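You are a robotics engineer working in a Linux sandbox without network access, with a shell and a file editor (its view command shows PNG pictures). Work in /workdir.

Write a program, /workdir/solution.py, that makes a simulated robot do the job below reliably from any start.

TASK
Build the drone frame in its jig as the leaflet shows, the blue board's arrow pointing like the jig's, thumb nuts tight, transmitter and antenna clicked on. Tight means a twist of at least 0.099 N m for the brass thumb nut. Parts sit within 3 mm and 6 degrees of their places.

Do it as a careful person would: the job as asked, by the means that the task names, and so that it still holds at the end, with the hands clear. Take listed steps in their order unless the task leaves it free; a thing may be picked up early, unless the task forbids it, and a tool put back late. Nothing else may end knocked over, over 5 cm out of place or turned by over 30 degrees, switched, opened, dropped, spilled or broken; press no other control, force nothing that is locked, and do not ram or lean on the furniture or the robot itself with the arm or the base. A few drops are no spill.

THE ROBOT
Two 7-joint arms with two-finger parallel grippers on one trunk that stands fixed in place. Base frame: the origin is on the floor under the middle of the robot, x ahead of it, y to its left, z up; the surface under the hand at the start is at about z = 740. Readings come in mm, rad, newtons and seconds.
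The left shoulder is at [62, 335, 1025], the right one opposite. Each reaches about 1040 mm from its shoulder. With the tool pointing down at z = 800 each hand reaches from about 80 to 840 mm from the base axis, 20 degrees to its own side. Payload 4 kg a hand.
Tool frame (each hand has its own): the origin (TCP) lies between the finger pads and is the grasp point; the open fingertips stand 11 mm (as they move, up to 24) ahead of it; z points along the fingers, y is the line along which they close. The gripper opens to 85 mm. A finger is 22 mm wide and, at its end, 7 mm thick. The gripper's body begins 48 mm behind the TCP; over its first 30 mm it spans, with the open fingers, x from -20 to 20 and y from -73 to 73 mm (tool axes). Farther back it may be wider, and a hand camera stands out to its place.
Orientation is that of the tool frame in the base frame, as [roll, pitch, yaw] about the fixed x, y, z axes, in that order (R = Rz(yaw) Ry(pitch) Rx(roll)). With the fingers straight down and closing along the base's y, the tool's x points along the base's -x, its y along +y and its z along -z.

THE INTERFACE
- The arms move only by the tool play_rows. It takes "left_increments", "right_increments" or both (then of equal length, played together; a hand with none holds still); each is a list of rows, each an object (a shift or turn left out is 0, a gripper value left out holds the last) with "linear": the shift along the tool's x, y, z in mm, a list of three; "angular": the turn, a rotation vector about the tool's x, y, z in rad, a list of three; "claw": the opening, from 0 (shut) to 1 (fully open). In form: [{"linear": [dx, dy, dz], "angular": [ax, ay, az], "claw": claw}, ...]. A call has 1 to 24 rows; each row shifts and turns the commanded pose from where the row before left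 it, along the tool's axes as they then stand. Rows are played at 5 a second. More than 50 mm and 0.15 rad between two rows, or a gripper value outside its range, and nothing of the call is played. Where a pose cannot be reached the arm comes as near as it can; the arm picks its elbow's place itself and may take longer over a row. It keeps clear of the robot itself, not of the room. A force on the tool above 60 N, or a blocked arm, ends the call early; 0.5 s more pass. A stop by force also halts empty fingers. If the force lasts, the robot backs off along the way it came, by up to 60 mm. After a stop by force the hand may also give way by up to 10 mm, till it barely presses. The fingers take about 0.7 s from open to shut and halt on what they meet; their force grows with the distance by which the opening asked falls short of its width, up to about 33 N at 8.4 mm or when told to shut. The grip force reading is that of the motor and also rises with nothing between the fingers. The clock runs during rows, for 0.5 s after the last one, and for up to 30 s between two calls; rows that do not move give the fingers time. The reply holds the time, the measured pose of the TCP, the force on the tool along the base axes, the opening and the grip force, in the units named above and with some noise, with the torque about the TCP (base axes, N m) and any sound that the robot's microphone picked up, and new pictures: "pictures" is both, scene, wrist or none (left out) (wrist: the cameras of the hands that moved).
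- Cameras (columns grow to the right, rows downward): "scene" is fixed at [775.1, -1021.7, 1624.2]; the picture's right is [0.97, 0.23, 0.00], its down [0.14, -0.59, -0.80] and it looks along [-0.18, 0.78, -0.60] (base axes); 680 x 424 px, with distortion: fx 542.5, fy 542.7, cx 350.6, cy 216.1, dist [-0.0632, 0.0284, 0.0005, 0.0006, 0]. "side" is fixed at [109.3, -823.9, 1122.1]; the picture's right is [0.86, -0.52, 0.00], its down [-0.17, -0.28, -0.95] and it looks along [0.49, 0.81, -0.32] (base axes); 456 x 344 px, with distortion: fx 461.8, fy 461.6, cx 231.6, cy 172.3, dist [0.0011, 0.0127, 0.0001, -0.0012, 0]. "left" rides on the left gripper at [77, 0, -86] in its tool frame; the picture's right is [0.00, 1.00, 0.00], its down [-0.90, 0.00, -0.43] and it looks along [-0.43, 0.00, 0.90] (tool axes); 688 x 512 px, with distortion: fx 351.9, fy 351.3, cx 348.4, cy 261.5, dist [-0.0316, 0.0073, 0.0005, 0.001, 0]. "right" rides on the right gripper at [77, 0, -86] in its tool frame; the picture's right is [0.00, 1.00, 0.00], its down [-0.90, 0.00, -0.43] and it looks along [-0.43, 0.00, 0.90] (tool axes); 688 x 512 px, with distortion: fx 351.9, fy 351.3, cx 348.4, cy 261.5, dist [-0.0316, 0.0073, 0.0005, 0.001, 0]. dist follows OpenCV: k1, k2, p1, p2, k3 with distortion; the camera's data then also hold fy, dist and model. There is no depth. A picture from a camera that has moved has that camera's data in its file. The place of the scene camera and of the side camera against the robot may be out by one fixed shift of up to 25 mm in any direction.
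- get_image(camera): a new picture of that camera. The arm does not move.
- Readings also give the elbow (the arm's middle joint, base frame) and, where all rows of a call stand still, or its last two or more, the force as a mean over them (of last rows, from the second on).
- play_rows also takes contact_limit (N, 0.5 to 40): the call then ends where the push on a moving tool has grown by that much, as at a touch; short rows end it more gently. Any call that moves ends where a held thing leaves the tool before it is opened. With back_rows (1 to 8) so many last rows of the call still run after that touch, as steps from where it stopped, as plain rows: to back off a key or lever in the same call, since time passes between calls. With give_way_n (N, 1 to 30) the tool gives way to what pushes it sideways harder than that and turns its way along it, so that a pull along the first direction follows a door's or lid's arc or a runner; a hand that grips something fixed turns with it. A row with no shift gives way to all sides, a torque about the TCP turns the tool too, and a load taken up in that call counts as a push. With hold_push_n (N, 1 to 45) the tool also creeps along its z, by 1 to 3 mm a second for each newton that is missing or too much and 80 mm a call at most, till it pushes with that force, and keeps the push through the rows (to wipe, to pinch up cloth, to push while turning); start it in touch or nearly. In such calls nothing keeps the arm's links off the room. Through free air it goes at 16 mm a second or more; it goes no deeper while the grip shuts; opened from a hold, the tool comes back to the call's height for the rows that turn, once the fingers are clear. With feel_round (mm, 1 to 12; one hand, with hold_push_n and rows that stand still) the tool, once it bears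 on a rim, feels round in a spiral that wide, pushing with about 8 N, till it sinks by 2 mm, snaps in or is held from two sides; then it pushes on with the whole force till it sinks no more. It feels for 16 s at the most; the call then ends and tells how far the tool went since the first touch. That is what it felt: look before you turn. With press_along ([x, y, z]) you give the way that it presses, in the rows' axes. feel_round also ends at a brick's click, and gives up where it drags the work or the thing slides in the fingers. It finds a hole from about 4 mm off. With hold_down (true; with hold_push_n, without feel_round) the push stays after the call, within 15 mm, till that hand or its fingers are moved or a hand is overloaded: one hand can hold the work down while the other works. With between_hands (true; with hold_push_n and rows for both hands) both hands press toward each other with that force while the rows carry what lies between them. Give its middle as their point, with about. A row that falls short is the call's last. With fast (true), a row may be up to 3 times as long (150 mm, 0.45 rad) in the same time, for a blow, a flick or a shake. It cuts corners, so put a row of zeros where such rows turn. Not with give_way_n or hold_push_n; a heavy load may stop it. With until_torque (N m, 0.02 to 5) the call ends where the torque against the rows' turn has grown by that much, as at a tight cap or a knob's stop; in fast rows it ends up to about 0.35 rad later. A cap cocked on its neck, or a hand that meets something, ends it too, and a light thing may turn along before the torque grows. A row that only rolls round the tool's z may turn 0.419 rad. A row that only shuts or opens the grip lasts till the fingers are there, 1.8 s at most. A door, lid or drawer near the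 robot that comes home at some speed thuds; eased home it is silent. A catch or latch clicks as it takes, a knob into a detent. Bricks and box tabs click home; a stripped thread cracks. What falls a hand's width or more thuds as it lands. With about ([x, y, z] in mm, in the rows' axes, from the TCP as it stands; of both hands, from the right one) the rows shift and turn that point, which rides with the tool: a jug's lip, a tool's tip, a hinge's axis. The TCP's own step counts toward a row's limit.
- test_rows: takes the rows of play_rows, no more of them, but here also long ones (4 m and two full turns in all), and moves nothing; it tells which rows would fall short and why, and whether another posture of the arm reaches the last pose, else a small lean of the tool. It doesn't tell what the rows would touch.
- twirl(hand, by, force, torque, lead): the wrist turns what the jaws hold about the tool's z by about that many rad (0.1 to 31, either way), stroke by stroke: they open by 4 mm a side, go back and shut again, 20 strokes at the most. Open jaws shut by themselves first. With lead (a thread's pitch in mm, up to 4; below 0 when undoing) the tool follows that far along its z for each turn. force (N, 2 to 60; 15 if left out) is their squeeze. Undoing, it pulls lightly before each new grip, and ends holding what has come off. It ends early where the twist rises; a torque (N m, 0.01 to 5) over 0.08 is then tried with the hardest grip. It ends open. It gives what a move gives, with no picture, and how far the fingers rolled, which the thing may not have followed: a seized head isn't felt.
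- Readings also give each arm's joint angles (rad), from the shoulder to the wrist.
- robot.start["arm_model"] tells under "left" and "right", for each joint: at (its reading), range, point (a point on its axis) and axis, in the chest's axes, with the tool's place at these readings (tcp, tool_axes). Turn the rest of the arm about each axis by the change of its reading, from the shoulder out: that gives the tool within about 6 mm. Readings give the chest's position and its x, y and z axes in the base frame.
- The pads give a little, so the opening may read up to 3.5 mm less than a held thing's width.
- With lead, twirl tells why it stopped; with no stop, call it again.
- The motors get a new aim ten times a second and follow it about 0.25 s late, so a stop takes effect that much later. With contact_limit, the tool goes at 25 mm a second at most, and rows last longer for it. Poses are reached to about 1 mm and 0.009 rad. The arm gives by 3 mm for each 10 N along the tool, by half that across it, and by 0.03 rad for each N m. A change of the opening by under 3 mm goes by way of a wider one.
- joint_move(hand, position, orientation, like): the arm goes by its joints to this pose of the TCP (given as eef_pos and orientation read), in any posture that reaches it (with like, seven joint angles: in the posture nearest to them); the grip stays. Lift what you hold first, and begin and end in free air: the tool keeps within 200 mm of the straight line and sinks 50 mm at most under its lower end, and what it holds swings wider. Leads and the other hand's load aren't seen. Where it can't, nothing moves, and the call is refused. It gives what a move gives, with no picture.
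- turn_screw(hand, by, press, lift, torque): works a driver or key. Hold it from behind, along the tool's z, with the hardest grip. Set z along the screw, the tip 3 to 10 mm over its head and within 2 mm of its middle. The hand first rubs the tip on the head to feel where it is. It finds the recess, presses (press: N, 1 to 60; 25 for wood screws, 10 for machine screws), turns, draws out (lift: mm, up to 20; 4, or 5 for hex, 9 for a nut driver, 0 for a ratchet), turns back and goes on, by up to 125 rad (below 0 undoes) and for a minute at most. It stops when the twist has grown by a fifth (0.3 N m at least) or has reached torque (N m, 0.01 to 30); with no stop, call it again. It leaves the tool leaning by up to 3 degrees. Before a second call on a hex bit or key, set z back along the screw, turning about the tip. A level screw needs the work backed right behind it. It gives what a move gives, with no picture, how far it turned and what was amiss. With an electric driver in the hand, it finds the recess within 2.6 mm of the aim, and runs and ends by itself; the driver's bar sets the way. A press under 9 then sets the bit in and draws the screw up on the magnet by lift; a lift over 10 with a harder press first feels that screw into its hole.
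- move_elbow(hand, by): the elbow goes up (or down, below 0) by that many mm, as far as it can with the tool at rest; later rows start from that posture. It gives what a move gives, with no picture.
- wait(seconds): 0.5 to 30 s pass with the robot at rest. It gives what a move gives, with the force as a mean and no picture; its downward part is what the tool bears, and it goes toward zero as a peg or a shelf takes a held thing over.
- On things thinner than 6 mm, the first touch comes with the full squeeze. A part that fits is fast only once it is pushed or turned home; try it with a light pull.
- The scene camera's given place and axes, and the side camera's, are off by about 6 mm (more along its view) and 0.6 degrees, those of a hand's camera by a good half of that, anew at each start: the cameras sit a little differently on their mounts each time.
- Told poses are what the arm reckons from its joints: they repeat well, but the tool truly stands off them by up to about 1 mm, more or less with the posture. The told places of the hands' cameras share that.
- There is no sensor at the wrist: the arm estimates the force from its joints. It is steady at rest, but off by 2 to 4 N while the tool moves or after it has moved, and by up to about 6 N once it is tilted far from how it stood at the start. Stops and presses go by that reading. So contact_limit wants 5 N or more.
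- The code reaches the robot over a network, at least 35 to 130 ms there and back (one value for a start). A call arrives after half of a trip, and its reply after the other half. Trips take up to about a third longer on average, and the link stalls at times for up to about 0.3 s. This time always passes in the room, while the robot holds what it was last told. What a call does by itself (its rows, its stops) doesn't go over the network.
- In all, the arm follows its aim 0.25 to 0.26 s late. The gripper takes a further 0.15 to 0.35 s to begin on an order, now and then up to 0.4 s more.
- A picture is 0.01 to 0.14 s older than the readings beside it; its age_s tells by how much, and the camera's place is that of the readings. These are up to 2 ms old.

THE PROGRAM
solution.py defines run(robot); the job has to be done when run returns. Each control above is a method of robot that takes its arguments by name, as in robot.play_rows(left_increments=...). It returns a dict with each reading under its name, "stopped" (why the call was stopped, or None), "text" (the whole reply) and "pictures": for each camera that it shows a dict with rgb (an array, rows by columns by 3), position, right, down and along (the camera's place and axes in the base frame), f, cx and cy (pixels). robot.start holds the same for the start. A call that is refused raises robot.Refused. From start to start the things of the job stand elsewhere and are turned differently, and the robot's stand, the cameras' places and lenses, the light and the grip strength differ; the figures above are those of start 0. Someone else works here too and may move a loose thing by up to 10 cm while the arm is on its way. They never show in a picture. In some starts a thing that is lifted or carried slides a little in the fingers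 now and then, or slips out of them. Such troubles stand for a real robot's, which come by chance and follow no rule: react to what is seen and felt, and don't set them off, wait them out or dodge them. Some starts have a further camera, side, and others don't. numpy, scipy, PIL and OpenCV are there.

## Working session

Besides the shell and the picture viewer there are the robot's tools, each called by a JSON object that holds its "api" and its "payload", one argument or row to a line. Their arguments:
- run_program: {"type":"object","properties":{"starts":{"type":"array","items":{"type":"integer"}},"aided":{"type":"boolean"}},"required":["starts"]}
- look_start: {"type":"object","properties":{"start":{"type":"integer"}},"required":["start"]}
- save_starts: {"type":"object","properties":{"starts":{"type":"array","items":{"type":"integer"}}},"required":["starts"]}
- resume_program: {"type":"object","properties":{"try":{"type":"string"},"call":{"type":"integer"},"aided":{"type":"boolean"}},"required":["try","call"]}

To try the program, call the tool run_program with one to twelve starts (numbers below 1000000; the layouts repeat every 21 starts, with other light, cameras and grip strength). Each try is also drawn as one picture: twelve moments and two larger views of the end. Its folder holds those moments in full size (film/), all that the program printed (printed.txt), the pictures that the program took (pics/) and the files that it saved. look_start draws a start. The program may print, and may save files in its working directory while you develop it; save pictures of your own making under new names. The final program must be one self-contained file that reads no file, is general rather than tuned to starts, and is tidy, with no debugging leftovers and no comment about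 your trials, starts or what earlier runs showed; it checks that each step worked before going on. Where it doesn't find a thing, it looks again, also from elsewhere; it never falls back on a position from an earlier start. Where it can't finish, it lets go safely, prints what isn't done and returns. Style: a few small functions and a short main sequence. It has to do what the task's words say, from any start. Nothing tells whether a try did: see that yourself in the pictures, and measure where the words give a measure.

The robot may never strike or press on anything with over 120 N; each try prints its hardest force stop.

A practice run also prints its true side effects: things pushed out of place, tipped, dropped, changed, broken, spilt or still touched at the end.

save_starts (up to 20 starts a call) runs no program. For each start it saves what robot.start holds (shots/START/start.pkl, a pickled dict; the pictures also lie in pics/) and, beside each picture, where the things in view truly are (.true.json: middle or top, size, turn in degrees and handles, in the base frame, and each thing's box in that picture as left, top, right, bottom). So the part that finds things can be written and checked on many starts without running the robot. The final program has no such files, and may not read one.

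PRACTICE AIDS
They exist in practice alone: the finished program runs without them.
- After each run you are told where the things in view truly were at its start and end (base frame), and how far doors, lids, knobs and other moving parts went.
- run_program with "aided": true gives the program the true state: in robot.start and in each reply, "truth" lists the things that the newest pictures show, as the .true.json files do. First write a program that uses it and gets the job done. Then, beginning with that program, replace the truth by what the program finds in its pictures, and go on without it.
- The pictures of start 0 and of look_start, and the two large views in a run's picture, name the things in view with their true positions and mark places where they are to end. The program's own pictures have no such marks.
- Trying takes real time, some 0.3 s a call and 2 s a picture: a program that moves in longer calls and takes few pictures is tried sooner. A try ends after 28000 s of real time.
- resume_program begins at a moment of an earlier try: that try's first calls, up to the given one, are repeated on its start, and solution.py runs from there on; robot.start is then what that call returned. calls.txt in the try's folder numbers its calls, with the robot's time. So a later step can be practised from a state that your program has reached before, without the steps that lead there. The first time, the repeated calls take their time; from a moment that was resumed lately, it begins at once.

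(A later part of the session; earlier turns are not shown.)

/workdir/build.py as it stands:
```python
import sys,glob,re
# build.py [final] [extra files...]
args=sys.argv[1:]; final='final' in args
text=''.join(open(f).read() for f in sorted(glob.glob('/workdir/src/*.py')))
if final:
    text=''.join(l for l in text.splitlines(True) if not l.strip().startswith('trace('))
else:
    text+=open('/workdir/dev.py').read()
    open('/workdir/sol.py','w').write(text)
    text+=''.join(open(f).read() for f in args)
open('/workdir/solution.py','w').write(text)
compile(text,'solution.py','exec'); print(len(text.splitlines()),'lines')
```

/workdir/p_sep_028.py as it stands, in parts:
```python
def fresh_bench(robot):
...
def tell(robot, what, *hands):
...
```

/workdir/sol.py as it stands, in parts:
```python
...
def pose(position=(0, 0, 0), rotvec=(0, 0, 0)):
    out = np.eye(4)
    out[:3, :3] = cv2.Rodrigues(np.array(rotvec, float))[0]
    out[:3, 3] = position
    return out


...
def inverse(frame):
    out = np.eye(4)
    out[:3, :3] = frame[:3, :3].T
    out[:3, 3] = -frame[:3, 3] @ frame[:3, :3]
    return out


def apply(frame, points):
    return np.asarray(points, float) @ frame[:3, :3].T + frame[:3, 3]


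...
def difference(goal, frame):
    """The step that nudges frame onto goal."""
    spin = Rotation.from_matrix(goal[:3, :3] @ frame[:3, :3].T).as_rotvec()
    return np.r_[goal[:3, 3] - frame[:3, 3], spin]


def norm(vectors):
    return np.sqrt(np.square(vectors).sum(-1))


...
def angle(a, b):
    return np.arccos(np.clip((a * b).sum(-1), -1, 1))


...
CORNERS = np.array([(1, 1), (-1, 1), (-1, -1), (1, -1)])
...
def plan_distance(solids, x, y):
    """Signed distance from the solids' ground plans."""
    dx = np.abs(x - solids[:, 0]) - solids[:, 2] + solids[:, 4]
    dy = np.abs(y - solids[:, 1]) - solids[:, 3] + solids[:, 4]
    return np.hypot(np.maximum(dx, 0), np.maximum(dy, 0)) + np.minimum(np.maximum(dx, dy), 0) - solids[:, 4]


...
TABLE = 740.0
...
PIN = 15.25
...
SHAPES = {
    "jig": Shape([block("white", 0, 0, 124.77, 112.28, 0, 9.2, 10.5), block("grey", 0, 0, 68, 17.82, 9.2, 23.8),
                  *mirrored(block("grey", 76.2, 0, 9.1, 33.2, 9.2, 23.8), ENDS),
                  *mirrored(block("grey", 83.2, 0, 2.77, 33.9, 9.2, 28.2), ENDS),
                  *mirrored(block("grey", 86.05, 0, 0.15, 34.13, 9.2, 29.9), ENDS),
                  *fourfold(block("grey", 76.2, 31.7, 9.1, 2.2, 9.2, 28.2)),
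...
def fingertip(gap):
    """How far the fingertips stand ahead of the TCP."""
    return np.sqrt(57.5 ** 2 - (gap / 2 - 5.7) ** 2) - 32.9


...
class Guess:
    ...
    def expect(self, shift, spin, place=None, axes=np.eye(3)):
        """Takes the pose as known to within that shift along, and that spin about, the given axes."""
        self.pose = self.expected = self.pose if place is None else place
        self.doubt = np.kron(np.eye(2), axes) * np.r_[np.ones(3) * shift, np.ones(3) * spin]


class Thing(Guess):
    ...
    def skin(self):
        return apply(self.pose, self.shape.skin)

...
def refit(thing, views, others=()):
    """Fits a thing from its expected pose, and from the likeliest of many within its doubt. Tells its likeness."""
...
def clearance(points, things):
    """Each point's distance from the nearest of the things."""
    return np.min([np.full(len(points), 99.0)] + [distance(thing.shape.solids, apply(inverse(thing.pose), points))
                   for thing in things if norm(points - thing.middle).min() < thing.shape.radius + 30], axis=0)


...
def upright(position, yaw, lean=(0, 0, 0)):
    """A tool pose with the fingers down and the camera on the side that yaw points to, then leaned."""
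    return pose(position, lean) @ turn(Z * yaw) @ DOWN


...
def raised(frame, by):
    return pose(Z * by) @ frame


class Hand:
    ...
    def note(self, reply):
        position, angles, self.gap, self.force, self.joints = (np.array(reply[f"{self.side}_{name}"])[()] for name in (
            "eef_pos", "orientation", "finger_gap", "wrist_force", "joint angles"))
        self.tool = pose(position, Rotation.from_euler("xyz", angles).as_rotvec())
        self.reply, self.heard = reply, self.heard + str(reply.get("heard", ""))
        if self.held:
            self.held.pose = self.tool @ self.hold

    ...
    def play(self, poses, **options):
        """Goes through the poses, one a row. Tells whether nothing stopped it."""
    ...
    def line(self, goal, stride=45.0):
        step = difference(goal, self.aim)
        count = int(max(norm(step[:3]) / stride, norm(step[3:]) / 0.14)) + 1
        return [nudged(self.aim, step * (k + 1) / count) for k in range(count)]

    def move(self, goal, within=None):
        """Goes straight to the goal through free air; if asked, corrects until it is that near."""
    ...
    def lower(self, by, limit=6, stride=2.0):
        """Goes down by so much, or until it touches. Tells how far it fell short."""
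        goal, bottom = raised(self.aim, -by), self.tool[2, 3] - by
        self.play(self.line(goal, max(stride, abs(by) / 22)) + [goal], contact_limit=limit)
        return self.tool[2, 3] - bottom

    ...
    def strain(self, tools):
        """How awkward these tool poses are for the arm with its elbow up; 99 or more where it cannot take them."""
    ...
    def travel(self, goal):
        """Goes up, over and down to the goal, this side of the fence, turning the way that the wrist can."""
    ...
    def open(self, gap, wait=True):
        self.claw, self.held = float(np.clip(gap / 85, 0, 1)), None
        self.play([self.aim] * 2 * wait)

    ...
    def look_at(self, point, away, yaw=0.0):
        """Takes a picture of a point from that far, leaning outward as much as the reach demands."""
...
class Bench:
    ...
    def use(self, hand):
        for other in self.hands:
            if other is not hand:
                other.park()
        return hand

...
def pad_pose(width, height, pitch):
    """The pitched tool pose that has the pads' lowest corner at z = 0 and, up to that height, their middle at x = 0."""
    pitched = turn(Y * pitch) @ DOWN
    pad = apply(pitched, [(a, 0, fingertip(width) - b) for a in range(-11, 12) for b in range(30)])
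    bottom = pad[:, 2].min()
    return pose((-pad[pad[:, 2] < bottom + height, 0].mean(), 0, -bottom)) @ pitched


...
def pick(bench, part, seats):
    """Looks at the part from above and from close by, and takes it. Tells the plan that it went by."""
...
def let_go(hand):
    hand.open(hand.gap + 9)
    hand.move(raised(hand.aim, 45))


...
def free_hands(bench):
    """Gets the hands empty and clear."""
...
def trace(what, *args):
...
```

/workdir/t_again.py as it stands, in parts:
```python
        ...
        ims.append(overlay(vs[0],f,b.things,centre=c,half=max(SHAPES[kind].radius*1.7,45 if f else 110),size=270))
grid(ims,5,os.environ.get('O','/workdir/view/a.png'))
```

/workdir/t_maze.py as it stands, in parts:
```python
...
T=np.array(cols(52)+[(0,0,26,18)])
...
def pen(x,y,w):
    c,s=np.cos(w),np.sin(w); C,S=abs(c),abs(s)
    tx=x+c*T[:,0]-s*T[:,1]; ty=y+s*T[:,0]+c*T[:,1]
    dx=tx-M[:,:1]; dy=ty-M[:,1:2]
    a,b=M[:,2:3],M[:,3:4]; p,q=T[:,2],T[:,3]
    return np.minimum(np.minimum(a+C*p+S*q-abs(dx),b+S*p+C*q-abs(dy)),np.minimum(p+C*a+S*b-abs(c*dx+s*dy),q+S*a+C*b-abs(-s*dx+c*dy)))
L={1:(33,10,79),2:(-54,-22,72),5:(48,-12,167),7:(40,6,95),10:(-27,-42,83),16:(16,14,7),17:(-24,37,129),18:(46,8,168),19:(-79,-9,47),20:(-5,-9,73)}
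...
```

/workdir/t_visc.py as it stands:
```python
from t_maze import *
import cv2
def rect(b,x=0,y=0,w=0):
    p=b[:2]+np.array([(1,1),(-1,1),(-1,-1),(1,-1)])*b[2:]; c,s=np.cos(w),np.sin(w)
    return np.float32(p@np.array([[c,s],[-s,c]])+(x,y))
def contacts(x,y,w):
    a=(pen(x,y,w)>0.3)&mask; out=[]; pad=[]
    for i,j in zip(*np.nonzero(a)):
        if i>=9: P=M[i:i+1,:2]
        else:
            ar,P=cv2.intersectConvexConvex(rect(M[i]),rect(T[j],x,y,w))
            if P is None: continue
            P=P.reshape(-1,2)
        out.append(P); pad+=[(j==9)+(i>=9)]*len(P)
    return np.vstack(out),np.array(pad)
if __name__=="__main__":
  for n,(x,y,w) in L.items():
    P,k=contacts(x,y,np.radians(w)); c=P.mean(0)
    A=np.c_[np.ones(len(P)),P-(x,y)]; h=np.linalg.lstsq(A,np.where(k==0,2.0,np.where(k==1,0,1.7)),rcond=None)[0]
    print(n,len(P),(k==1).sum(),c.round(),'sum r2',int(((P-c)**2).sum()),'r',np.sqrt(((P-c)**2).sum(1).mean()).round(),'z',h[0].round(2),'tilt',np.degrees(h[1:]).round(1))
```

{"api": "resume_program", "payload": {
  "try": "027_start154",
  "call": 75,
  "aided": true
}}

```text
start 154: the program ran to its end; ended at 190 s after 42 calls; force stops 0; side effects: fr mid is still touched; fr top is still touched; picture: runs/032_start154/film.png
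truly, at the start (base frame, mm): bottom plate middle [455.0, 236.0, 765.0], turned 84.0 degrees; middle plate middle [724.0, 339.0, 764.0], turned -18.0 degrees; top plate middle [764.0, 332.0, 754.0], turned -103.0 degrees; orange motor arm middle [352.0, -297.0, 757.0], turned 54.0 degrees; orange motor arm middle [653.0, -112.0, 757.0], turned -45.0 degrees; silver motor arm middle [694.0, -377.0, 757.0], turned 20.0 degrees; silver motor arm middle [426.0, -1.0, 757.0], turned 141.0 degrees; purple spacer middle [720.0, -304.0, 763.0], turned 3.0 degrees; purple spacer middle [582.0, -339.0, 755.0], turned -134.0 degrees; purple spacer middle [496.0, -131.0, 755.0], turned 89.0 degrees; purple spacer middle [447.0, -213.0, 755.0], turned 162.0 degrees; red speed controller middle [523.0, 498.0, 754.0], turned -113.0 degrees; blue flight controller middle [722.0, 233.0, 749.0], turned -165.0 degrees; orange camera middle [838.0, 484.0, 750.0], turned -7.0 degrees; brass thumb nut middle [488.0, -340.0, 745.0], turned 120.0 degrees; brass thumb nut middle [733.0, -215.0, 747.0], turned 43.0 degrees
truly, at the end (base frame, mm): bottom plate middle [638.0, 100.0, 789.0], turned 90.0 degrees; middle plate middle [600.0, 10.0, 781.0], turned -3.0 degrees; top plate middle [640.0, 15.0, 772.0], turned -89.0 degrees; orange motor arm middle [352.0, -297.0, 757.0], turned 54.0 degrees; orange motor arm middle [653.0, -112.0, 757.0], turned -45.0 degrees; silver motor arm middle [694.0, -377.0, 757.0], turned 20.0 degrees; silver motor arm middle [426.0, -1.0, 757.0], turned 141.0 degrees; purple spacer middle [720.0, -304.0, 763.0], turned 3.0 degrees; purple spacer middle [582.0, -339.0, 755.0], turned -134.0 degrees; purple spacer middle [496.0, -131.0, 755.0],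 turned 89.0 degrees; purple spacer middle [447.0, -213.0, 755.0], turned 162.0 degrees; red speed controller middle [523.0, 498.0, 754.0], turned -113.0 degrees; blue flight controller middle [470.0, 50.0, 744.0], turned 180.0 degrees; orange camera middle [838.0, 484.0, 750.0], turned -7.0 degrees; brass thumb nut middle [488.0, -340.0, 745.0], turned 120.0 degrees; brass thumb nut middle [781.0, -45.0, 745.0], turned 25.0 degrees
```

```bash
cd /workdir && W=170 ./ex 032
```

```text
== runs/032_start154
101.6 regripped 102 V 39.8,5.9 y-84.8 [4,6,0] [612.8,12.4,802.9] [14.50 1.79 32.14 y-0.1 l-5.4,-0.5] [1.8,-2.3,1.6] [0.29,0.31,0.19]
101.6 regripped 102 V 39.8,5.8 y-84.9 [4,6,0] [612.8,12.4,802.9] [14.49 1.78 32.14 y-0.1 l-5.4,-0.5] [1.8,-2.3,1.6] [0.29,0.31,0.19]
115.4 high 115 V 39.7,5.7 y-84.9 [5,6,3] [614.4,9.7,802.7] [14.60 1.63 32.14 y-0.6 l-5.4,-0.1] [-5.7,23.3,8.2] [0.58,0.42,0.46]
115.4 high 125 V 39.7,5.7 y-85.0 [5,6,4] [614.4,9.4,802.6] [14.64 1.63 32.12 y-0.8 l-5.4,0.1] [-5.8,22.7,8.4] [0.73,0.39,0.45]
115.4 high 134 V 39.7,5.7 y-85.0 [5,6,5] [614.4,9.3,802.6] [14.66 1.67 32.06 y-1.0 l-5.4,0.1] [-5.4,22.8,8.5] [0.64,0.45,0.38]
115.4 high 144 V 39.7,5.7 y-85.1 [5,6,5] [614.5,9.2,802.6] [14.66 1.62 32.08 y-1.1 l-5.4,0.1] [-5.1,23.1,7.8] [0.66,0.43,0.36]
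151.9 regripped 152 V 39.7,5.5 y-85.2 [2,2,0] [612.5,11.9,797.9] [13.66 0.94 27.03 y-0.9 l-2.8,-0.5] [4.8,-0.4,3.7] [0.06,0.90,0.03]
151.9 regripped 152 V 39.6,5.6 y-85.1 [1,2,0] [612.5,11.9,797.9] [13.64 0.88 27.03 y-0.9 l-2.7,-0.5] [4.8,-0.4,3.7] [0.06,0.90,0.03]
161.9 low 162 V 39.6,5.6 y-85.3 [1,2,0] [614.1,10.8,797.5] [13.77 0.64 26.84 y-1.3 l-2.2,-0.1] [-3.8,22.6,9.3] [0.86,0.21,0.34]
161.9 low 171 V 39.5,6.0 y-85.6 [1,2,0] [614.2,10.4,797.4] [13.80 0.68 26.89 y-1.4 l-2.3,0] [-3.4,22.9,8.9] [0.72,0.26,0.28]
161.9 low 180 V 39.5,6.5 y-86.0 [1,2,0] [614,9.9,797.4] [13.84 0.65 26.81 y-1.6 l-2.2,0.2] [-2.7,22.8,9.1] [0.65,0.46,0.21]
161.9 low 190 V 39.4,6.8 y-86.3 [1,2,0] [614,9.6,797.6] [13.86 0.59 26.86 y-1.7 l-2.1,0.3] [-3.1,22.8,9] [0.43,0.44,0.22]
```

```bash
cd /workdir; export OMP_NUM_THREADS=1 OPENBLAS_NUM_THREADS=1; python t_visc.py; cat > t_draw.py <<'E'
from t_visc import *
def draw(x,y,w,S=2.2,extra=()):
    im=np.full((400,520,3),255,np.uint8); P=lambda p:np.int32(np.c_[260+np.asarray(p)[:,0]*S*0.8,200-np.asarray(p)[:,1]*S*0.8])
    cv2.fillPoly(im,[P(rect(T[9],x,y,w))],(200,220,120))
    for b in T[:9]: cv2.polylines(im,[P(rect(b,x,y,w))],True,(200,0,0))
    for b in M: cv2.polylines(im,[P(rect(b))],True,(0,0,200))
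    for e in extra: cv2.polylines(im,[P(e)],False,(0,130,0),2)
    return im
if __name__=="__main__":
    ims=[]
    for n,(x,y,w) in L.items():
        w=np.radians(w); ex=[]
        for a in np.radians(np.arange(0,360,5)):
            u=np.array([np.cos(a),np.sin(a)]); cur=(pen(x,y,w)>0.3)&mask
            for s in range(1,140):
                nx=(pen(x+s*u[0],y+s*u[1],w)>0.3)&mask
                if (nx&~cur).any(): break
                cur=nx
                if not cur[:9,9].any(): ex.append([(x,y),(x+s*u[0],y+s*u[1])]); break
        im=draw(x,y,w,extra=ex); cv2.putText(im,f"L{n}",(5,25),0,0.8,(0,0,0),2); ims.append(im[20:380,20:500]); cv2.putText(ims[-1],f"L{n}",(5,25),0,0.8,(0,0,0),2)
    ims+= [ims[0]*0]*2
    cv2.imwrite('view/a.png',np.vstack([np.hstack(ims[k:k+4]) for k in (0,4,8)]))
E
python t_draw.py
```

```text
1 45 17 [33. -1.] sum r2 40515 r 30.0 z 1.12 tilt [-0.3 -0.7]
2 67 17 [-43.   4.] sum r2 44562 r 26.0 z 0.87 tilt [0.3 1.3]
5 50 17 [30. -9.] sum r2 47005 r 31.0 z 0.98 tilt [-1.   0.4]
7 36 16 [42.  4.] sum r2 25915 r 27.0 z 1.1 tilt [ 0.  -0.4]
10 56 12 [-33.  -8.] sum r2 29512 r 23.0 z 0.47 tilt [0.2 1.8]
16 53 13 [26.  8.] sum r2 80825 r 39.0 z 1.46 tilt [-0.1 -0.6]
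17 37 5 [-16.  13.] sum r2 34709 r 31.0 z 1.5 tilt [ 0.1 -0.5]
18 45 17 [31.  9.] sum r2 40401 r 30.0 z 1.02 tilt [-0.9 -0.3]
19 52 7 [-47.  10.] sum r2 22539 r 21.0 z 0.61 tilt [1.7 0.5]
20 26 6 [4. 7.] sum r2 36215 r 37.0 z 1.42 tilt [0.2 0.3]
```

View /workdir/view/a.png

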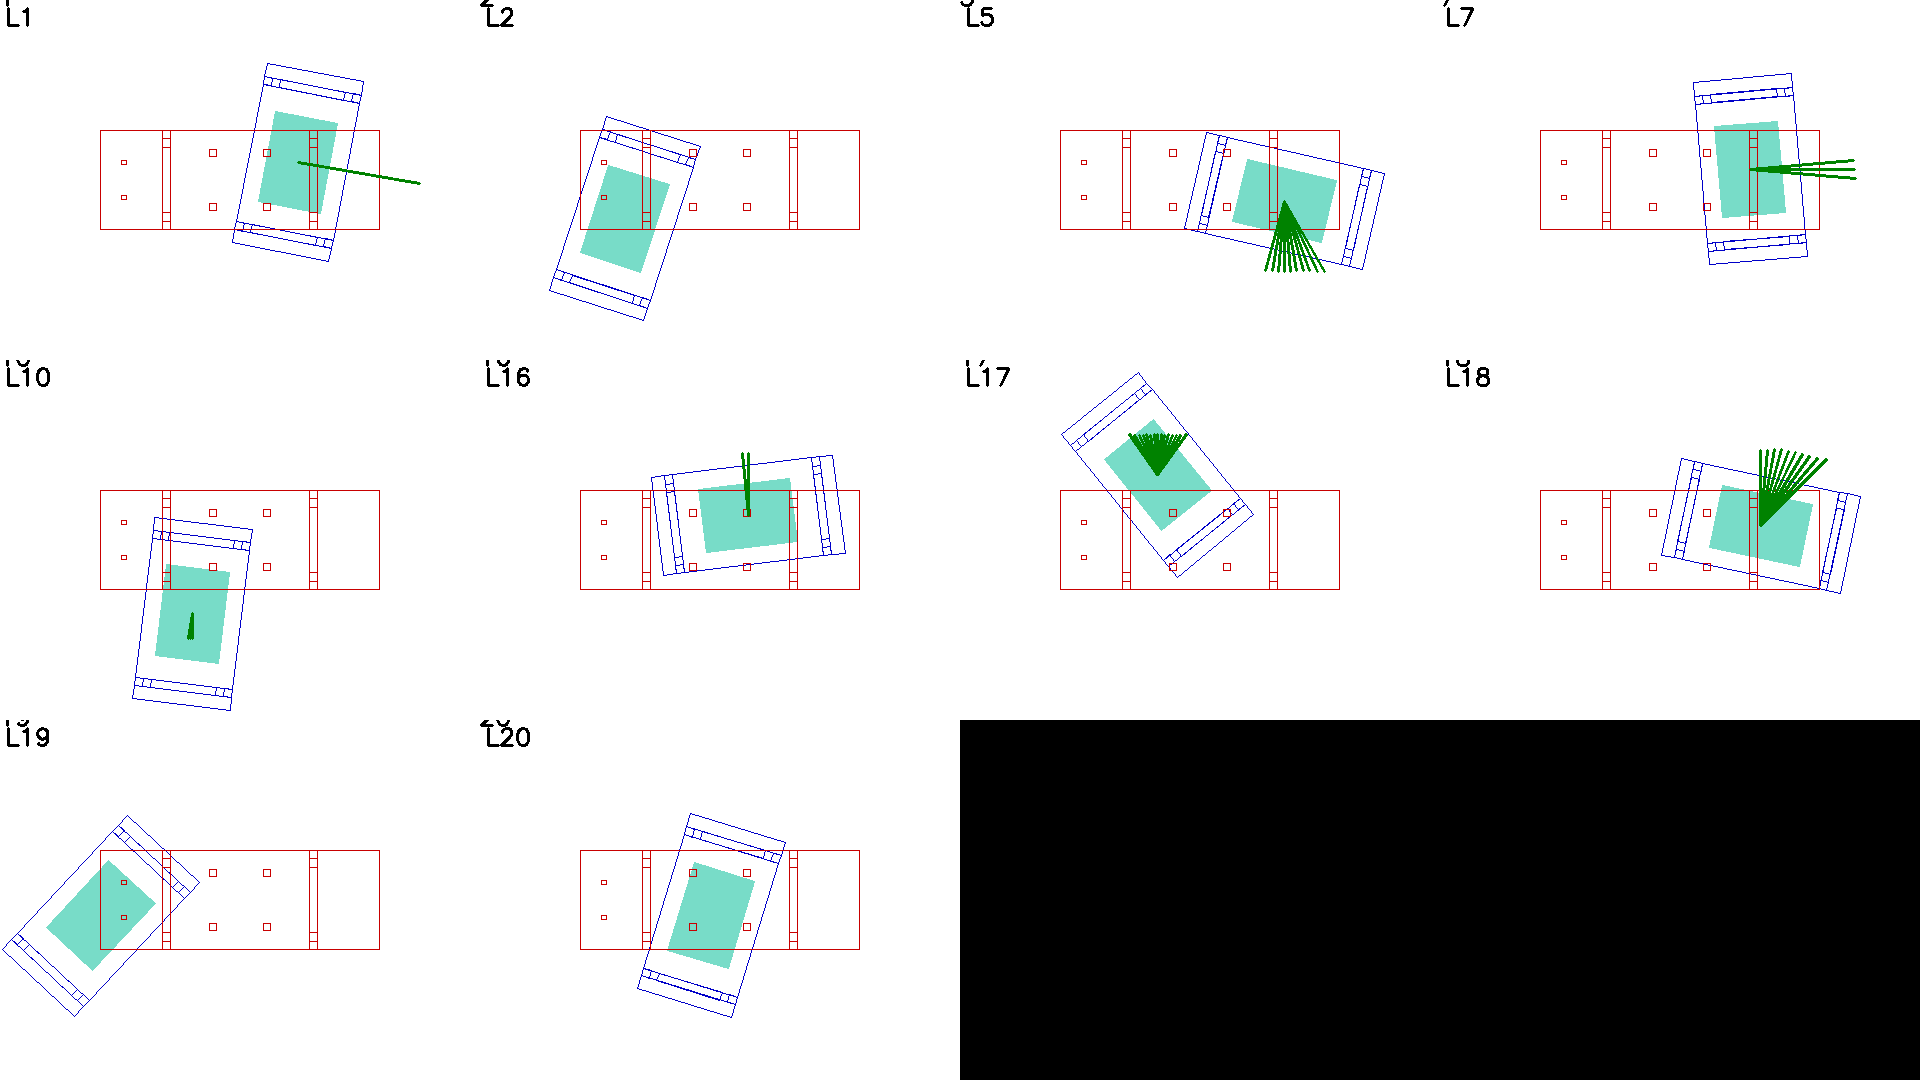

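```bash
cd /workdir && export OMP_NUM_THREADS=1 OPENBLAS_NUM_THREADS=1; cat > t_sim.py <<'E'
from t_draw import *
import sys
CC=15.0  # N s/mm per contact
def R(w): return np.array([[np.cos(w),-np.sin(w)],[np.sin(w),np.cos(w)]])
def cont(q,a):
    out=[]
    for i,j in zip(*np.nonzero(a)):
        if i>=9: P=M[i:i+1,:2]
        else:
            ar,P=cv2.intersectConvexConvex(rect(M[i]),rect(T[j],*q))
            if P is None: continue
            P=P.reshape(-1,2)
        out.append(P)
    return np.vstack(out)
def J(p,q): r=p-q[:2]; return np.array([[1,0,-r[1]],[0,1,r[0]]])
def simulate(q,a,P,S,F,dur,mu=0.25):
    """P on mid, S in top frame"""
    t=0
    while t<dur:
        pe=pen(*q); a&=pe>0.8
        if not a[:9,9].any(): return q,a,t,True
        r=cont(q,a)-q[:2]; n=len(r); s=r.sum(0)
        C=CC*np.array([[n,0,-s[1]],[0,n,s[0]],[-s[1],s[0],(r*r).sum()]]); Ci=np.linalg.inv(C)
        Sw=q[:2]+R(q[2])@S; d=(Sw-P)/np.linalg.norm(Sw-P)
        v=Ci@(J(Sw,q).T@(F*d))
        act=np.nonzero((pe>0.1)&~a&mask)
        if len(act[0]):
            G=np.array([(pen(*(q+e))-pe)[act]/np.abs(e).sum() for e in np.diag([1e-3,1e-3,1e-5])]).T
            rows=[]
            for g,i,j in zip(G,*act):
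                ar,Pp=cv2.intersectConvexConvex(rect(M[i]),rect(T[j],*q)); p=Pp.reshape(-1,2).mean(0) if Pp is not None else q[:2]
                rows.append((-g,J(p,q).T@np.array([-g[1],g[0]]),max(pe[i,j]-0.3,0)*0.05))
            f=np.zeros((len(rows),2))
            for it in range(40):
                for k,(nn,tt,b) in enumerate(rows):
                    x=max(f[k,0]-(nn@v-b)/(nn@Ci@nn),0); v=v+Ci@nn*(x-f[k,0]); f[k,0]=x
                    x=np.clip(f[k,1]-(tt@v)/(tt@Ci@tt),-mu*f[k,0],mu*f[k,0]); v=v+Ci@tt*(x-f[k,1]); f[k,1]=x
        dt=min(0.2/(np.linalg.norm(v*(1,1,50))+1e-9),10); q=q+v*dt; t+=dt
    return q,a,t,False
GRID=np.array([(x,y) for x in range(-50,51,2) for y in range(-26,27,2)],float)
def unit(v): return v/np.linalg.norm(v,axis=-1,keepdims=True)
def rule(q,stalls,mode,wt):
    W=GRID@R(q[2]).T+q[:2]; under=(np.abs(W)<(79,28)).all(1); c=W[under].mean(0)
    cross=min(W[:,1].max(),-W[:,1].min())>38
    ax=0 if cross else 1
    if stalls%2: ax=1-ax
    u=np.eye(2)[ax]*np.sign(q[ax])
    ahead=(W+12*u-q[:2])@R(q[2])
    ok=((np.abs(W)>(83,32)).any(1)|(np.abs(GRID)<(22,14)).all(1))&(np.abs(ahead)<(52,28)).all(1)&(np.abs(GRID)<(48,24)).all(1)
    Ps=M[9:13,:2] if mode=='pin' else np.array([(x,y) for x in range(-64,65,8) for y in (-16,0,16)],float)
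    best=(1e9,)
    for P in Ps:
        d=W[ok]-P; l=np.linalg.norm(d,axis=1); d=d/(l[:,None]+1e-9)
        off=d[:,0]*(c-P)[1]-d[:,1]*(c-P)[0]
        cost=np.arccos(np.clip(d@u,-1,1))**2+(off/wt)**2+np.maximum(52-l,0)
        k=cost.argmin()
        if cost[k]<best[0]: best=(cost[k],P,GRID[ok][k],l[k])
    return best[1:]
def solve(q,mode,wt):
    q=np.array(q,float); a=(pen(*q)>0.5)&mask; t=0; stalls=0
    for cyc in range(45):
        P,S,l=rule(q,stalls,mode,wt); q0=q
        q,a,dt,done=simulate(q,a,P,S,25,80); t+=dt
        if done: return round(t),stalls
        if np.linalg.norm((q-q0)*(1,1,30))<0.4: stalls+=1
        if stalls>3: break
    return 'X',q[:2].round().tolist(),round(np.degrees(q[2]))
if __name__=="__main__":
    for mode,wt in (('pin',15),('pin',30),('pin',60),('any',20)):
        print(mode,wt,{n:solve((x,y,np.radians(w)),mode,wt) for n,(x,y,w) in L.items()})
E
time python t_sim.py
```

```text
pin 15 {1: (1602, 0), 2: ('X', [-75.0, -16.0], 70), 5: (1304, 0), 7: (828, 0), 10: (520, 0), 16: (1015, 0), 17: (348, 0), 18: (1072, 0), 19: ('X', [-79.0, -22.0], 62), 20: ('X', [-6.0, -17.0], 72)}
pin 30 {1: (1656, 0), 2: ('X', [-67.0, -17.0], 42), 5: (1183, 0), 7: (825, 0), 10: ('X', [-26.0, -44.0], 84), 16: (1017, 0), 17: (338, 0), 18: (1110, 0), 19: ('X', [-79.0, -21.0], 61), 20: ('X', [-8.0, -16.0], 76)}
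pin 60 {1: (1666, 0), 2: ('X', [-67.0, -18.0], 43), 5: (1184, 0), 7: (770, 0), 10: ('X', [-26.0, -43.0], 84), 16: (1018, 0), 17: (331, 0), 18: (1001, 0), 19: ('X', [-85.0, -16.0], 42), 20: ('X', [-8.0, -17.0], 74)}
any 20 {1: (1500, 0), 2: ('X', [-42.0, -26.0], 97), 5: (1026, 0), 7: (843, 0), 10: ('X', [-26.0, -44.0], 84), 16: (1007, 0), 17: (388, 0), 18: (1000, 0), 19: ('X', [-83.0, -18.0], 50), 20: ('X', [-12.0, -12.0], 90)}
real	0m14.005s
user	0m13.894s
sys	0m0.039s
```

```bash
cd /workdir && export OMP_NUM_THREADS=1 OPENBLAS_NUM_THREADS=1; python - <<'E'
head=open('p_sep_028.py').read().split('def tell(')[0]
open('p_sep.py','w').write(head+'''
def line_of_pull(rel, stalls=0):
    grid = np.array(list(product(range(-48, 49, 2), range(-24, 25, 2), (2,))), float)
    spots = apply(rel, grid)
    beyond = plan_distance(SHAPES["middle plate"].solids[:1], *spots.T[:2])
    centre = spots[beyond < 0].mean(0)
    axis = (stalls + (min(spots[:, 1].max(), -spots[:, 1].min()) < 35)) % 2
    way = np.eye(3)[axis] * np.sign(rel[axis, 3])
    plate, pad = SHAPES["top plate"].solids[:, None]
    free = (beyond > 4) | (plan_distance(pad, *grid.T[:2]) < -4)
    spots = spots[free & (plan_distance(plate, *(grid + 12 * way @ rel[:3, :3]).T[:2]) < 0)]
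    def cost(pin, spot):
        along = unit(spot - pin)
        return angle(along, way) ** 2 + (np.cross(along, centre - pin)[2] / 15) ** 2 + max(55 - norm(spot - pin), 0)
    return min(product(np.c_[CORNERS * PIN, [2] * 4], spots), key=lambda ends: cost(*ends))

def pair_place(bench, hand, top, rel):
    mid, grip = hand.held, inverse(hand.hold)
    pin, spot = line_of_pull(rel)
    along = unit(spot - pin)
    ground = np.vstack([mid.shape.skin[::3] - 25 * along, apply(rel, top.shape.skin[::3]) + 25 * along, mid.shape.skin[::3]]) * (1, 1, 0)
    others = [t for t in bench.things if t not in (mid, top)]
    yaws = np.add.outer((np.pi / 2, -np.pi / 2), (0, 0.3, -0.3)).ravel() - np.arctan2(along[1], along[0])
    places = np.array([pose((x, y, TABLE + 1), Z * yaw) @ pose(-(pin + spot) / 2 * (1, 1, 0)) for x, y, yaw in product(range(300, 600, 20), range(-200, 201, 20), yaws)])
    costs = norm(places[:, :2, 3] - (450, 0)) / 150 + hand.strain(places @ grip)
    ranked = places[np.argsort(costs)][:(costs < 90).sum()]
    rooms = np.array([clearance(apply(p, ground), others).min() for p in ranked])
    trace("EXP", "room", rooms.max())
    return ranked[np.argmax(rooms > min(25, rooms.max() - 1))]

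def run(robot):
    bench = fresh_bench(robot)
    mid, top = (next(p for p in bench.loose if p.kind == k) for k in ("middle plate", "top plate"))
    for _ in range(4):
        try:
            plan = pick(bench, mid, []); break
        except Failed as e:
            trace("TROUBLE", e); free_hands(bench)
    rel = inverse(mid.pose) @ top.pose
    h = plan.hand
    place = pair_place(bench, h, top, rel)
    trace("EXP", "place", place)
    h.travel(raised(place, 12) @ inverse(h.hold)); h.lower(16); let_go(h)
    mid.pose = place
    def see(hand, what):
        nonlocal rel
        hand.open(85, wait=False)
        view = bench.use(hand).look_at(apply(mid.pose, rel[:3, 3] / 2), 240)
        mid.expect((8, 8, 0.3), (0.003, 0.003, 0.1), pose((*mid.pose[:2, 3], TABLE + 1), Z * np.arctan2(*mid.pose[1::-1, 0]))); s1 = refit(mid, [view])
        top.expect((4, 4, 0.3), (0.003, 0.003, 0.08), mid.pose @ rel); s2 = refit(top, [view], [mid]); rel = inverse(mid.pose) @ top.pose
        rel = pose((*rel[:2, 3], -1), Z * np.arctan2(*rel[1::-1, 0]))
        trace("EXP", f"{what} V {rel[0,3]:.1f},{rel[1,3]:.1f} y{np.degrees(np.arctan2(rel[1,0], rel[0,0])):.1f} ({s1:.1f},{s2:.1f})", mid.pose)
    see(h, "start")
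    for force in (18, 25, 32):
        pin, spot = apply(mid.pose, line_of_pull(rel))
        out = unit((spot - pin) * (1, 1, 0))
        b, a = sorted(bench.hands, key=lambda hand: -hand.shoulder @ out)
        yaw = np.arctan2(out[1], out[0])
        press = pose(spot, Z * yaw) @ pad_pose(0, 1, 0.25)
        hook = upright(pin + 7 * Z, yaw - np.pi / 2 * np.sign(out[1]), 0.5 * np.cross(out, Z)) @ pose(-Z * fingertip(16))
        trace("EXP", "line", norm(spot - pin), b.side, b.strain(press), a.strain(hook))
        try:
            bench.use(b).open(0, wait=False); b.travel(raised(press, 12)); b.move(raised(press, 6), within=0.7); b.lower(10)
            b.play([b.aim] * 12, hold_push_n=42, press_along=(-b.aim[2, :3]).tolist(), hold_down=True)
            trace("EXP", "pressed", b.force, b.tool, b.reply["stopped"])
            a.open(16, wait=False); a.travel(pose(-60 * out + 40 * Z) @ hook); a.move(pose(-8 * out + 24 * Z) @ hook, within=0.7)
            a.play(a.line(hook, 4), contact_limit=6)
            trace("EXP", "hooked", difference(hook, a.tool), a.reply["stopped"])
            a0, b0 = a.tool[:3, 3], b.tool[:3, 3]; first = None
            for k in range(12):
                a.play([a.aim] * 24, hold_push_n=force, press_along=(-out @ a.aim[:3, :3]).tolist(), hold_down=True)
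                b.note(a.reply); da, db = (a0 - a.tool[:3, 3]) @ out, (b0 - b.tool[:3, 3]) @ out
                first = first or da - db
                if k in (0, 1, 3, 7, 11) or a.reply["stopped"] or da - db > first + 10:
                    trace("EXP", f"F{force} a{da:.1f} b{db:.1f} d{da-db:.1f} dz{a.tool[2,3]-a0[2]:.1f}", a.force, b.force, a.reply["stopped"] or "")
                if da - db > first + 10 or da > 45:
                    break
            a.aim = a.tool; a.play(a.line(pose(out * (db + 4)) @ a.tool, 4)); a.aim = a.tool; a.move(a.tool @ pose(-45 * Z)); a.move(pose(-60 * out) @ a.aim)
            b.note(a.reply); b.aim = b.tool; b.play(b.line(raised(b.aim, 40), 10)); trace("EXP", "lifted", difference(b.aim, b.tool), difference(a.aim, a.tool))
            see(b, "after")
        except Failed as e:
            trace("TROUBLE", e); return
''')
E
python build.py p_sep.py
```

```text
1650 lines
```

{"api": "run_program", "payload": {
  "starts": [154,157,152],
  "aided": true
}}

```text
start 154: the program ran to its end; ended at 297 s after 100 calls; force stops 0; side effects: fr mid is still touched; fr top is still touched; picture: runs/033_start154/film.png
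truly, at the start (base frame, mm): bottom plate middle [455.0, 236.0, 765.0], turned 84.0 degrees; middle plate middle [724.0, 339.0, 764.0], turned -18.0 degrees; top plate middle [764.0, 332.0, 754.0], turned -103.0 degrees; orange motor arm middle [352.0, -297.0, 757.0], turned 54.0 degrees; orange motor arm middle [653.0, -112.0, 757.0], turned -45.0 degrees; silver motor arm middle [694.0, -377.0, 757.0], turned 20.0 degrees; silver motor arm middle [426.0, -1.0, 757.0], turned 141.0 degrees; purple spacer middle [720.0, -304.0, 763.0], turned 3.0 degrees; purple spacer middle [582.0, -339.0, 755.0], turned -134.0 degrees; purple spacer middle [496.0, -131.0, 755.0], turned 89.0 degrees; purple spacer middle [447.0, -213.0, 755.0], turned 162.0 degrees; red speed controller middle [523.0, 498.0, 754.0], turned -113.0 degrees; blue flight controller middle [722.0, 233.0, 749.0], turned -165.0 degrees; orange camera middle [838.0, 484.0, 750.0], turned -7.0 degrees; brass thumb nut middle [488.0, -340.0, 745.0], turned 120.0 degrees; brass thumb nut middle [733.0, -215.0, 747.0], turned 43.0 degrees
truly, at the end (base frame, mm): bottom plate middle [455.0, 236.0, 765.0], turned 84.0 degrees; middle plate middle [366.0, -32.0, 752.0], turned -78.0 degrees; top plate middle [380.0, -74.0, 742.0], turned -162.0 degrees; orange motor arm middle [352.0, -297.0, 757.0], turned 54.0 degrees; orange motor arm middle [653.0, -112.0, 757.0], turned -45.0 degrees; silver motor arm middle [694.0, -377.0, 757.0], turned 20.0 degrees; silver motor arm middle [432.0, -2.0, 757.0], turned 136.0 degrees; purple spacer middle [720.0, -304.0, 763.0], turned 3.0 degrees; purple spacer middle [582.0, -339.0, 755.0], turned -134.0 degrees; purple spacer middle [496.0, -131.0, 755.0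], turned 89.0 degrees; purple spacer middle [447.0, -213.0, 755.0], turned 162.0 degrees; red speed controller middle [523.0, 498.0, 754.0], turned -113.0 degrees; blue flight controller middle [722.0, 233.0, 749.0], turned -165.0 degrees; orange camera middle [838.0, 484.0, 750.0], turned -7.0 degrees; brass thumb nut middle [488.0, -340.0, 745.0], turned 120.0 degrees; brass thumb nut middle [733.0, -215.0, 747.0], turned 43.0 degrees

start 157: the program ran to its end; ended at 362 s after 116 calls; force stops 0; side effects: none; picture: runs/033_start157/film.png
truly, at the start (base frame, mm): bottom plate middle [389.0, 275.0, 777.0], turned -158.0 degrees; middle plate middle [585.0, 260.0, 765.0], turned -164.0 degrees; top plate middle [599.0, 308.0, 754.0], turned -81.0 degrees; orange motor arm middle [392.0, 35.0, 757.0], turned 114.0 degrees; orange motor arm middle [464.0, -179.0, 757.0], turned 0.0 degrees; silver motor arm middle [692.0, -157.0, 757.0], turned -52.0 degrees; silver motor arm middle [865.0, -249.0, 757.0], turned -153.0 degrees; purple spacer middle [635.0, -292.0, 763.0], turned -154.0 degrees; purple spacer middle [556.0, -174.0, 755.0], turned 149.0 degrees; purple spacer middle [479.0, -9.0, 755.0], turned 59.0 degrees; purple spacer middle [731.0, -416.0, 755.0], turned 135.0 degrees; red speed controller middle [589.0, 423.0, 754.0], turned -98.0 degrees; blue flight controller middle [983.0, 415.0, 744.0], turned 124.0 degrees; orange camera middle [812.0, 335.0, 750.0], turned -102.0 degrees; brass thumb nut middle [618.0, -125.0, 745.0], turned 90.0 degrees; brass thumb nut middle [771.0, -308.0, 745.0], turned 44.0 degrees
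truly, at the end (base frame, mm): bottom plate middle [389.0, 275.0, 777.0], turned -158.0 degrees; middle plate middle [363.0, -230.0, 751.0], turned -151.0 degrees; top plate middle [330.0, -54.0, 742.0], turned -75.0 degrees; orange motor arm middle [392.0, 35.0, 757.0], turned 114.0 degrees; orange motor arm middle [476.0, -211.0, 757.0], turned 39.0 degrees; silver motor arm middle [692.0, -157.0, 757.0], turned -52.0 degrees; silver motor arm middle [865.0, -249.0, 757.0], turned -153.0 degrees; purple spacer middle [635.0, -292.0, 763.0], turned -154.0 degrees; purple spacer middle [556.0, -174.0, 755.0], turned 149.0 degrees; purple spacer middle [479.0, -9.0, 755.0], turned 59.0 degrees; purple spacer middle [731.0, -416.0, 755.0], turned 135.0 degrees; red speed controller middle [589.0, 423.0, 754.0], turned -98.0 degrees; blue flight controller middle [983.0, 415.0, 744.0], turned 124.0 degrees; orange camera middle [812.0, 335.0, 750.0], turned -102.0 degrees; brass thumb nut middle [618.0, -125.0, 745.0], turned 90.0 degrees; brass thumb nut middle [771.0, -308.0, 745.0], turned 44.0 degrees

start 152: the program ran to its end; ended at 287 s after 102 calls; force stops 0; side effects: none; picture: runs/033_start152/film.png
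truly, at the start (base frame, mm): bottom plate middle [499.0, 244.0, 772.0], turned 38.0 degrees; middle plate middle [716.0, 281.0, 765.0], turned 104.0 degrees; top plate middle [717.0, 330.0, 754.0], turned -89.0 degrees; orange motor arm middle [611.0, -172.0, 757.0], turned 93.0 degrees; orange motor arm middle [381.0, 59.0, 757.0], turned 54.0 degrees; silver motor arm middle [414.0, -96.0, 757.0], turned -17.0 degrees; silver motor arm middle [690.0, -160.0, 757.0], turned -97.0 degrees; purple spacer middle [406.0, -232.0, 755.0], turned 18.0 degrees; purple spacer middle [496.0, -399.0, 755.0], turned -95.0 degrees; purple spacer middle [350.0, -202.0, 755.0], turned -137.0 degrees; purple spacer middle [627.0, -299.0, 763.0], turned 112.0 degrees; red speed controller middle [574.0, 459.0, 754.0], turned -99.0 degrees; blue flight controller middle [833.0, 413.0, 744.0], turned -115.0 degrees; orange camera middle [345.0, 344.0, 750.0], turned -17.0 degrees; brass thumb nut middle [765.0, -378.0, 745.0], turned -13.0 degrees; brass thumb nut middle [785.0, -182.0, 745.0], turned 91.0 degrees
truly, at the end (base frame, mm): bottom plate middle [499.0, 244.0, 772.0], turned 38.0 degrees; middle plate middle [306.0, 200.0, 753.0], turned -54.0 degrees; top plate middle [323.0, 151.0, 742.0], turned 112.0 degrees; orange motor arm middle [611.0, -172.0, 757.0], turned 93.0 degrees; orange motor arm middle [381.0, 59.0, 757.0], turned 54.0 degrees; silver motor arm middle [414.0, -96.0, 757.0], turned -17.0 degrees; silver motor arm middle [690.0, -160.0, 757.0], turned -97.0 degrees; purple spacer middle [406.0, -232.0, 755.0], turned 18.0 degrees; purple spacer middle [496.0, -399.0, 755.0], turned -95.0 degrees; purple spacer middle [350.0, -202.0, 755.0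], turned -137.0 degrees; purple spacer middle [627.0, -299.0, 763.0], turned 112.0 degrees; red speed controller middle [574.0, 459.0, 754.0], turned -99.0 degrees; blue flight controller middle [833.0, 413.0, 744.0], turned -115.0 degrees; orange camera middle [346.0, 349.0, 750.0], turned -6.0 degrees; brass thumb nut middle [765.0, -378.0, 745.0], turned -13.0 degrees; brass thumb nut middle [785.0, -182.0, 745.0], turned 91.0 degrees
```

```bash
cd /workdir && W=190 ./ex 033
```

```text
== runs/033_start152
26.3 room 57.09
26.3 place [307.36 192.01 741.00 y-59.3 t0,0]
45.6 start V 47.5,-12.3 y166.4 (0.5,0.8) [307.44 192.47 741.22 y-59.0 t0.2,0.1]
45.6 line 55.39 right 100.62 1.46
59.7 pressed [-5.3,-8.9,41.4] [315.10 139.50 768.80 y-107.0 l14.1,-4.2] None
65.9 hooked (0.18 0.43 -0.58 -0.27 -0.04 -0.02) None
71.3 F18 a17.6 b9.5 d8.1 dz1.0 [-3.1,-17.3,3.5] [-0.9,4.8,39.8] 
76.7 F18 a19.1 b10.5 d8.6 dz1.0 [-3.6,-17.5,3.8] [-1.1,5.4,40.6] 
87.4 F18 a21.0 b11.8 d9.2 dz1.5 [-3.9,-15.6,4.5] [-0.7,6.4,40.3] 
108.9 F18 a23.9 b13.2 d10.7 dz2.1 [-3.7,-17.1,5.9] [-1.2,9.4,39.9] 
130.3 F18 a26.0 b14.4 d11.7 dz2.0 [-4,-17.7,5.9] [-0.2,12.1,40.1] 
135.3 lifted (0.00 0.00 0.00 0.00 0.00 0.00) (0.13 -0.15 0.05 -0.05 -0.15 -0.09)
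155.1 after V 49.1,-13.8 y165.9 (0.5,0.9) [306.17 196.30 741.71 y-57.9 t0.3,0.2]
155.1 line 55.92 right 100.60 1.47
165.4 pressed [-5.1,-9.2,41.1] [314.10 145.00 769.00 y-107.0 l14.5,-4.6] None
171.6 hooked (0.31 0.03 -0.13 -0.08 0.02 -0.16) None
177.0 F25 a29.3 b16.9 d12.4 dz1.9 [-4.8,-25.5,7.1] [0,9,40.9] 
182.3 F25 a30.4 b17.7 d12.7 dz2.0 [-5,-25,6] [0,10.1,40.5] 
193.1 F25 a32.2 b18.6 d13.6 dz2.7 [-5.8,-21.7,10.5] [1,12.2,39.5] 
203.8 F25 a128.1 b16.7 d111.4 dz1.7 [0,-0.1,-0.5] [-0.8,9.4,44.3] 
209.6 lifted (0.00 0.00 0.00 0.00 0.00 0.00) (0.15 0.42 0.13 0.02 0.01 -0.00)
229.6 after V 49.9,-14.6 y165.8 (0.5,0.9) [305.75 198.46 741.56 y-56.2 t0.2,0.2]
229.6 line 55.39 right 100.56 1.51
242.4 pressed [-6.8,-11.3,42.1] [314.40 147.80 769.00 y-106.0 l14.5,-4.4] None
250.2 hooked (0.11 -0.15 -0.57 0.06 0.10 -0.18) None
255.6 F32 a36.0 b21.3 d14.7 dz2.2 [-6.5,-29.9,8.7] [3.7,18,40.2] 
260.9 F32 a101.9 b16.9 d85.1 dz1.3 [-0.3,0,-0.6] [0.6,11.5,43.4] 
266.9 lifted (0.00 0.00 0.00 0.00 0.00 0.00) (0.11 -0.02 -0.16 0.11 0.06 -0.07)
286.7 after V 50.1,-14.9 y165.7 (0.5,0.9) [304.97 200.31 741.63 y-54.3 t0.3,0.2]
== runs/033_start154
23.4 room 99.00
23.4 place [345.04 -48.78 741.00 y-58.4 t0,0]
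40.1 start V 39.7,5.6 y-84.9 (0.5,0.9) [343.47 -48.73 741.05 y-58.1 t-0,0.1]
40.1 line 61.42 right 0.58 103.88
54.7 pressed [-6.4,-3.3,44.1] [366.20 -83.10 768.90 y-72.5 l13.4,4.1] None
62.2 hooked (0.12 -0.30 0.19 -0.15 0.19 -0.17) None
67.6 F18 a8.3 b3.5 d4.8 dz4.0 [7.1,-15.7,2.8] [-5.6,3.6,40.8] 
73.0 F18 a9.8 b4.7 d5.1 dz4.2 [7.3,-17,3.8] [-5.2,5.1,40.4] 
83.9 F18 a11.3 b5.5 d5.8 dz4.4 [7.3,-16,3.7] [-5.7,5.9,41.1] 
105.5 F18 a13.2 b6.6 d6.6 dz4.7 [7,-15.8,5.6] [-4.5,8.5,41.9] 
127.0 F18 a15.1 b7.6 d7.5 dz4.4 [8.2,-15.3,6.1] [-4.9,10.6,40.5] 
131.8 lifted (0.00 0.00 0.00 0.00 0.00 0.00) (0.42 -0.34 0.10 -0.18 -0.15 -0.07)
157.7 after V 41.6,5.1 y-84.7 (0.5,0.9) [342.65 -47.44 741.13 y-58.4 t-0,0.1]
157.7 line 58.99 right 0.57 103.94
167.4 pressed [-7.1,-4.8,41.7] [364.80 -79.30 768.80 y-72.0 l13.2,3.9] None
174.0 hooked (-0.05 0.25 0.17 -0.11 0.27 0.18) None
179.4 F25 a14.5 b7.4 d7.0 dz3.8 [9.9,-22.5,4.3] [-5.9,8.4,41.7] 
184.8 F25 a15.6 b8.0 d7.6 dz3.9 [9.2,-23.2,4.4] [-6.4,10.7,41.5] 
195.6 F25 a17.3 b9.3 d8.1 dz4.4 [10.1,-23.7,3.5] [-6.5,13,40.7] 
217.2 F25 a19.3 b10.3 d9.0 dz4.6 [11.1,-22.8,1.3] [-7,14.9,40.1] 
238.8 F25 a21.3 b11.0 d10.3 dz4.5 [10.4,-23.8,2.2] [-7.6,16,41.9] 
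243.9 lifted (0.00 0.00 0.00 0.00 0.00 0.00) (0.30 -0.28 0.39 -0.19 -0.18 0.02)
271.1 after V 44.3,4.5 y-84.2 (0.4,0.9) [341.40 -45.38 741.04 y-58.0 t-0,0.1]
271.1 line 71.91 right 0.22 105.47
280.2 pressed [-7.5,-5,41.2] [370.00 -88.60 768.90 y-44.2 l9.7,9.5] None
291.9 hooked (0.39 -0.36 -0.38 0.15 -0.02 -0.02) None
295.6 F32 a61.7 b-1.3 d63.1 dz-0.3 [2.9,1.1,0.6] [-1.3,2.1,41.6] 
297.1 TROUBLE the left arm was stopped
== runs/033_start157
24.3 room 99.00
24.3 place [332.51 -99.09 741.00 y-147.7 t0,0]
39.6 start V -27.3,-41.9 y83.4 (0.6,0.8) [332.43 -98.72 741.20 y-148.0 t-0.2,-0.1]
39.6 line 91.19 left 101.67 1.07
50.1 pressed [-7.2,6.6,42.5] [328.40 -19.70 767.10 y106.8 l-14.1,-4.5] None
57.3 hooked (0.76 -0.55 -0.11 -0.14 -0.04 -0.12) None
62.7 F18 a15.8 b10.7 d5.2 dz1.0 [-4.4,17.4,1.9] [0.6,-6.4,40.2] 
68.0 F18 a16.5 b11.1 d5.4 dz1.2 [-3.7,14.9,0.9] [0.6,-7.5,40.2] 
78.7 F18 a18.0 b12.1 d6.0 dz1.2 [-4.6,17.6,1.5] [0.9,-8.8,41.3] 
100.2 F18 a20.4 b13.2 d7.2 dz1.0 [-4.9,15.9,2.2] [1.3,-10.5,39.7] 
121.6 F18 a22.9 b14.5 d8.4 dz1.1 [-2.6,18.1,1.4] [1.4,-11.1,41.2] 
127.0 lifted (0.00 0.00 0.00 0.00 0.00 0.00) (0.01 -0.27 0.26 -0.25 -0.07 -0.03)
146.6 after V -28.8,-44.5 y81.6 (0.6,0.9) [331.92 -102.32 741.39 y-148.0 t-0.2,-0.1]
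146.6 line 101.88 left 101.97 1.10
157.2 pressed [-5.9,8.3,41.9] [325.60 -13.10 767.00 y106.3 l-13.8,-4.2] None
163.6 hooked (0.26 -0.05 -0.51 0.24 0.07 0.06) None
168.9 F25 a22.1 b15.6 d6.4 dz2.3 [-4.6,23.1,2.9] [0.1,-14.2,40.2] 
174.3 F25 a23.3 b16.2 d7.1 dz2.1 [-5.6,24.4,1.2] [0.4,-15.2,39.6] 
185.0 F25 a25.3 b17.5 d7.8 dz2.3 [-3.9,24.8,2] [0.9,-16.3,41] 
206.4 F25 a29.1 b19.0 d10.1 dz2.9 [-7.5,24.1,3] [1.5,-19.2,41.1] 
227.8 F25 a31.7 b19.8 d11.9 dz3.2 [-5.1,24.6,1.7] [2.2,-20.6,40.7] 
233.6 lifted (0.00 0.00 0.00 0.00 0.00 0.00) (0.18 -0.33 0.33 -0.00 -0.02 -0.02)
255.0 after V -30,-49.3 y80.2 (0.6,0.9) [330.55 -108.77 741.68 y-149.8 t-0.2,-0.1]
255.0 line 100.57 left 2.53 1.21
265.5 pressed [-6.7,8.3,41.9] [326.10 -21.00 766.70 y104.8 l-13.8,-4] None
273.4 hooked (-0.26 0.35 -0.81 -0.06 0.10 -0.19) None
278.8 F32 a26.3 b19.3 d7.0 dz2.3 [-5.6,30.8,2.7] [1.3,-19.2,39.8] 
284.1 F32 a27.7 b19.9 d7.8 dz2.2 [-4.7,31.8,3.9] [0.8,-19.8,41.3] 
294.9 F32 a30.0 b20.9 d9.1 dz2.1 [-4.4,31,3] [1.4,-21.4,40.2] 
316.3 F32 a34.1 b22.5 d11.5 dz2.9 [-3.9,31.8,2.1] [1.9,-23.7,40.9] 
337.8 F32 a136.2 b14.4 d121.8 dz2.2 [-1.8,-1,-2.7] [1.2,-10.2,43.7] 
343.5 lifted (0.00 0.00 0.00 0.00 0.00 0.00) (0.09 -0.20 0.11 -0.13 -0.03 0.07)
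362.4 after V -29.9,-48.5 y72.3 (-0,0.8) [330.62 -110.49 741.00 y-147.3 t0,-0]
```

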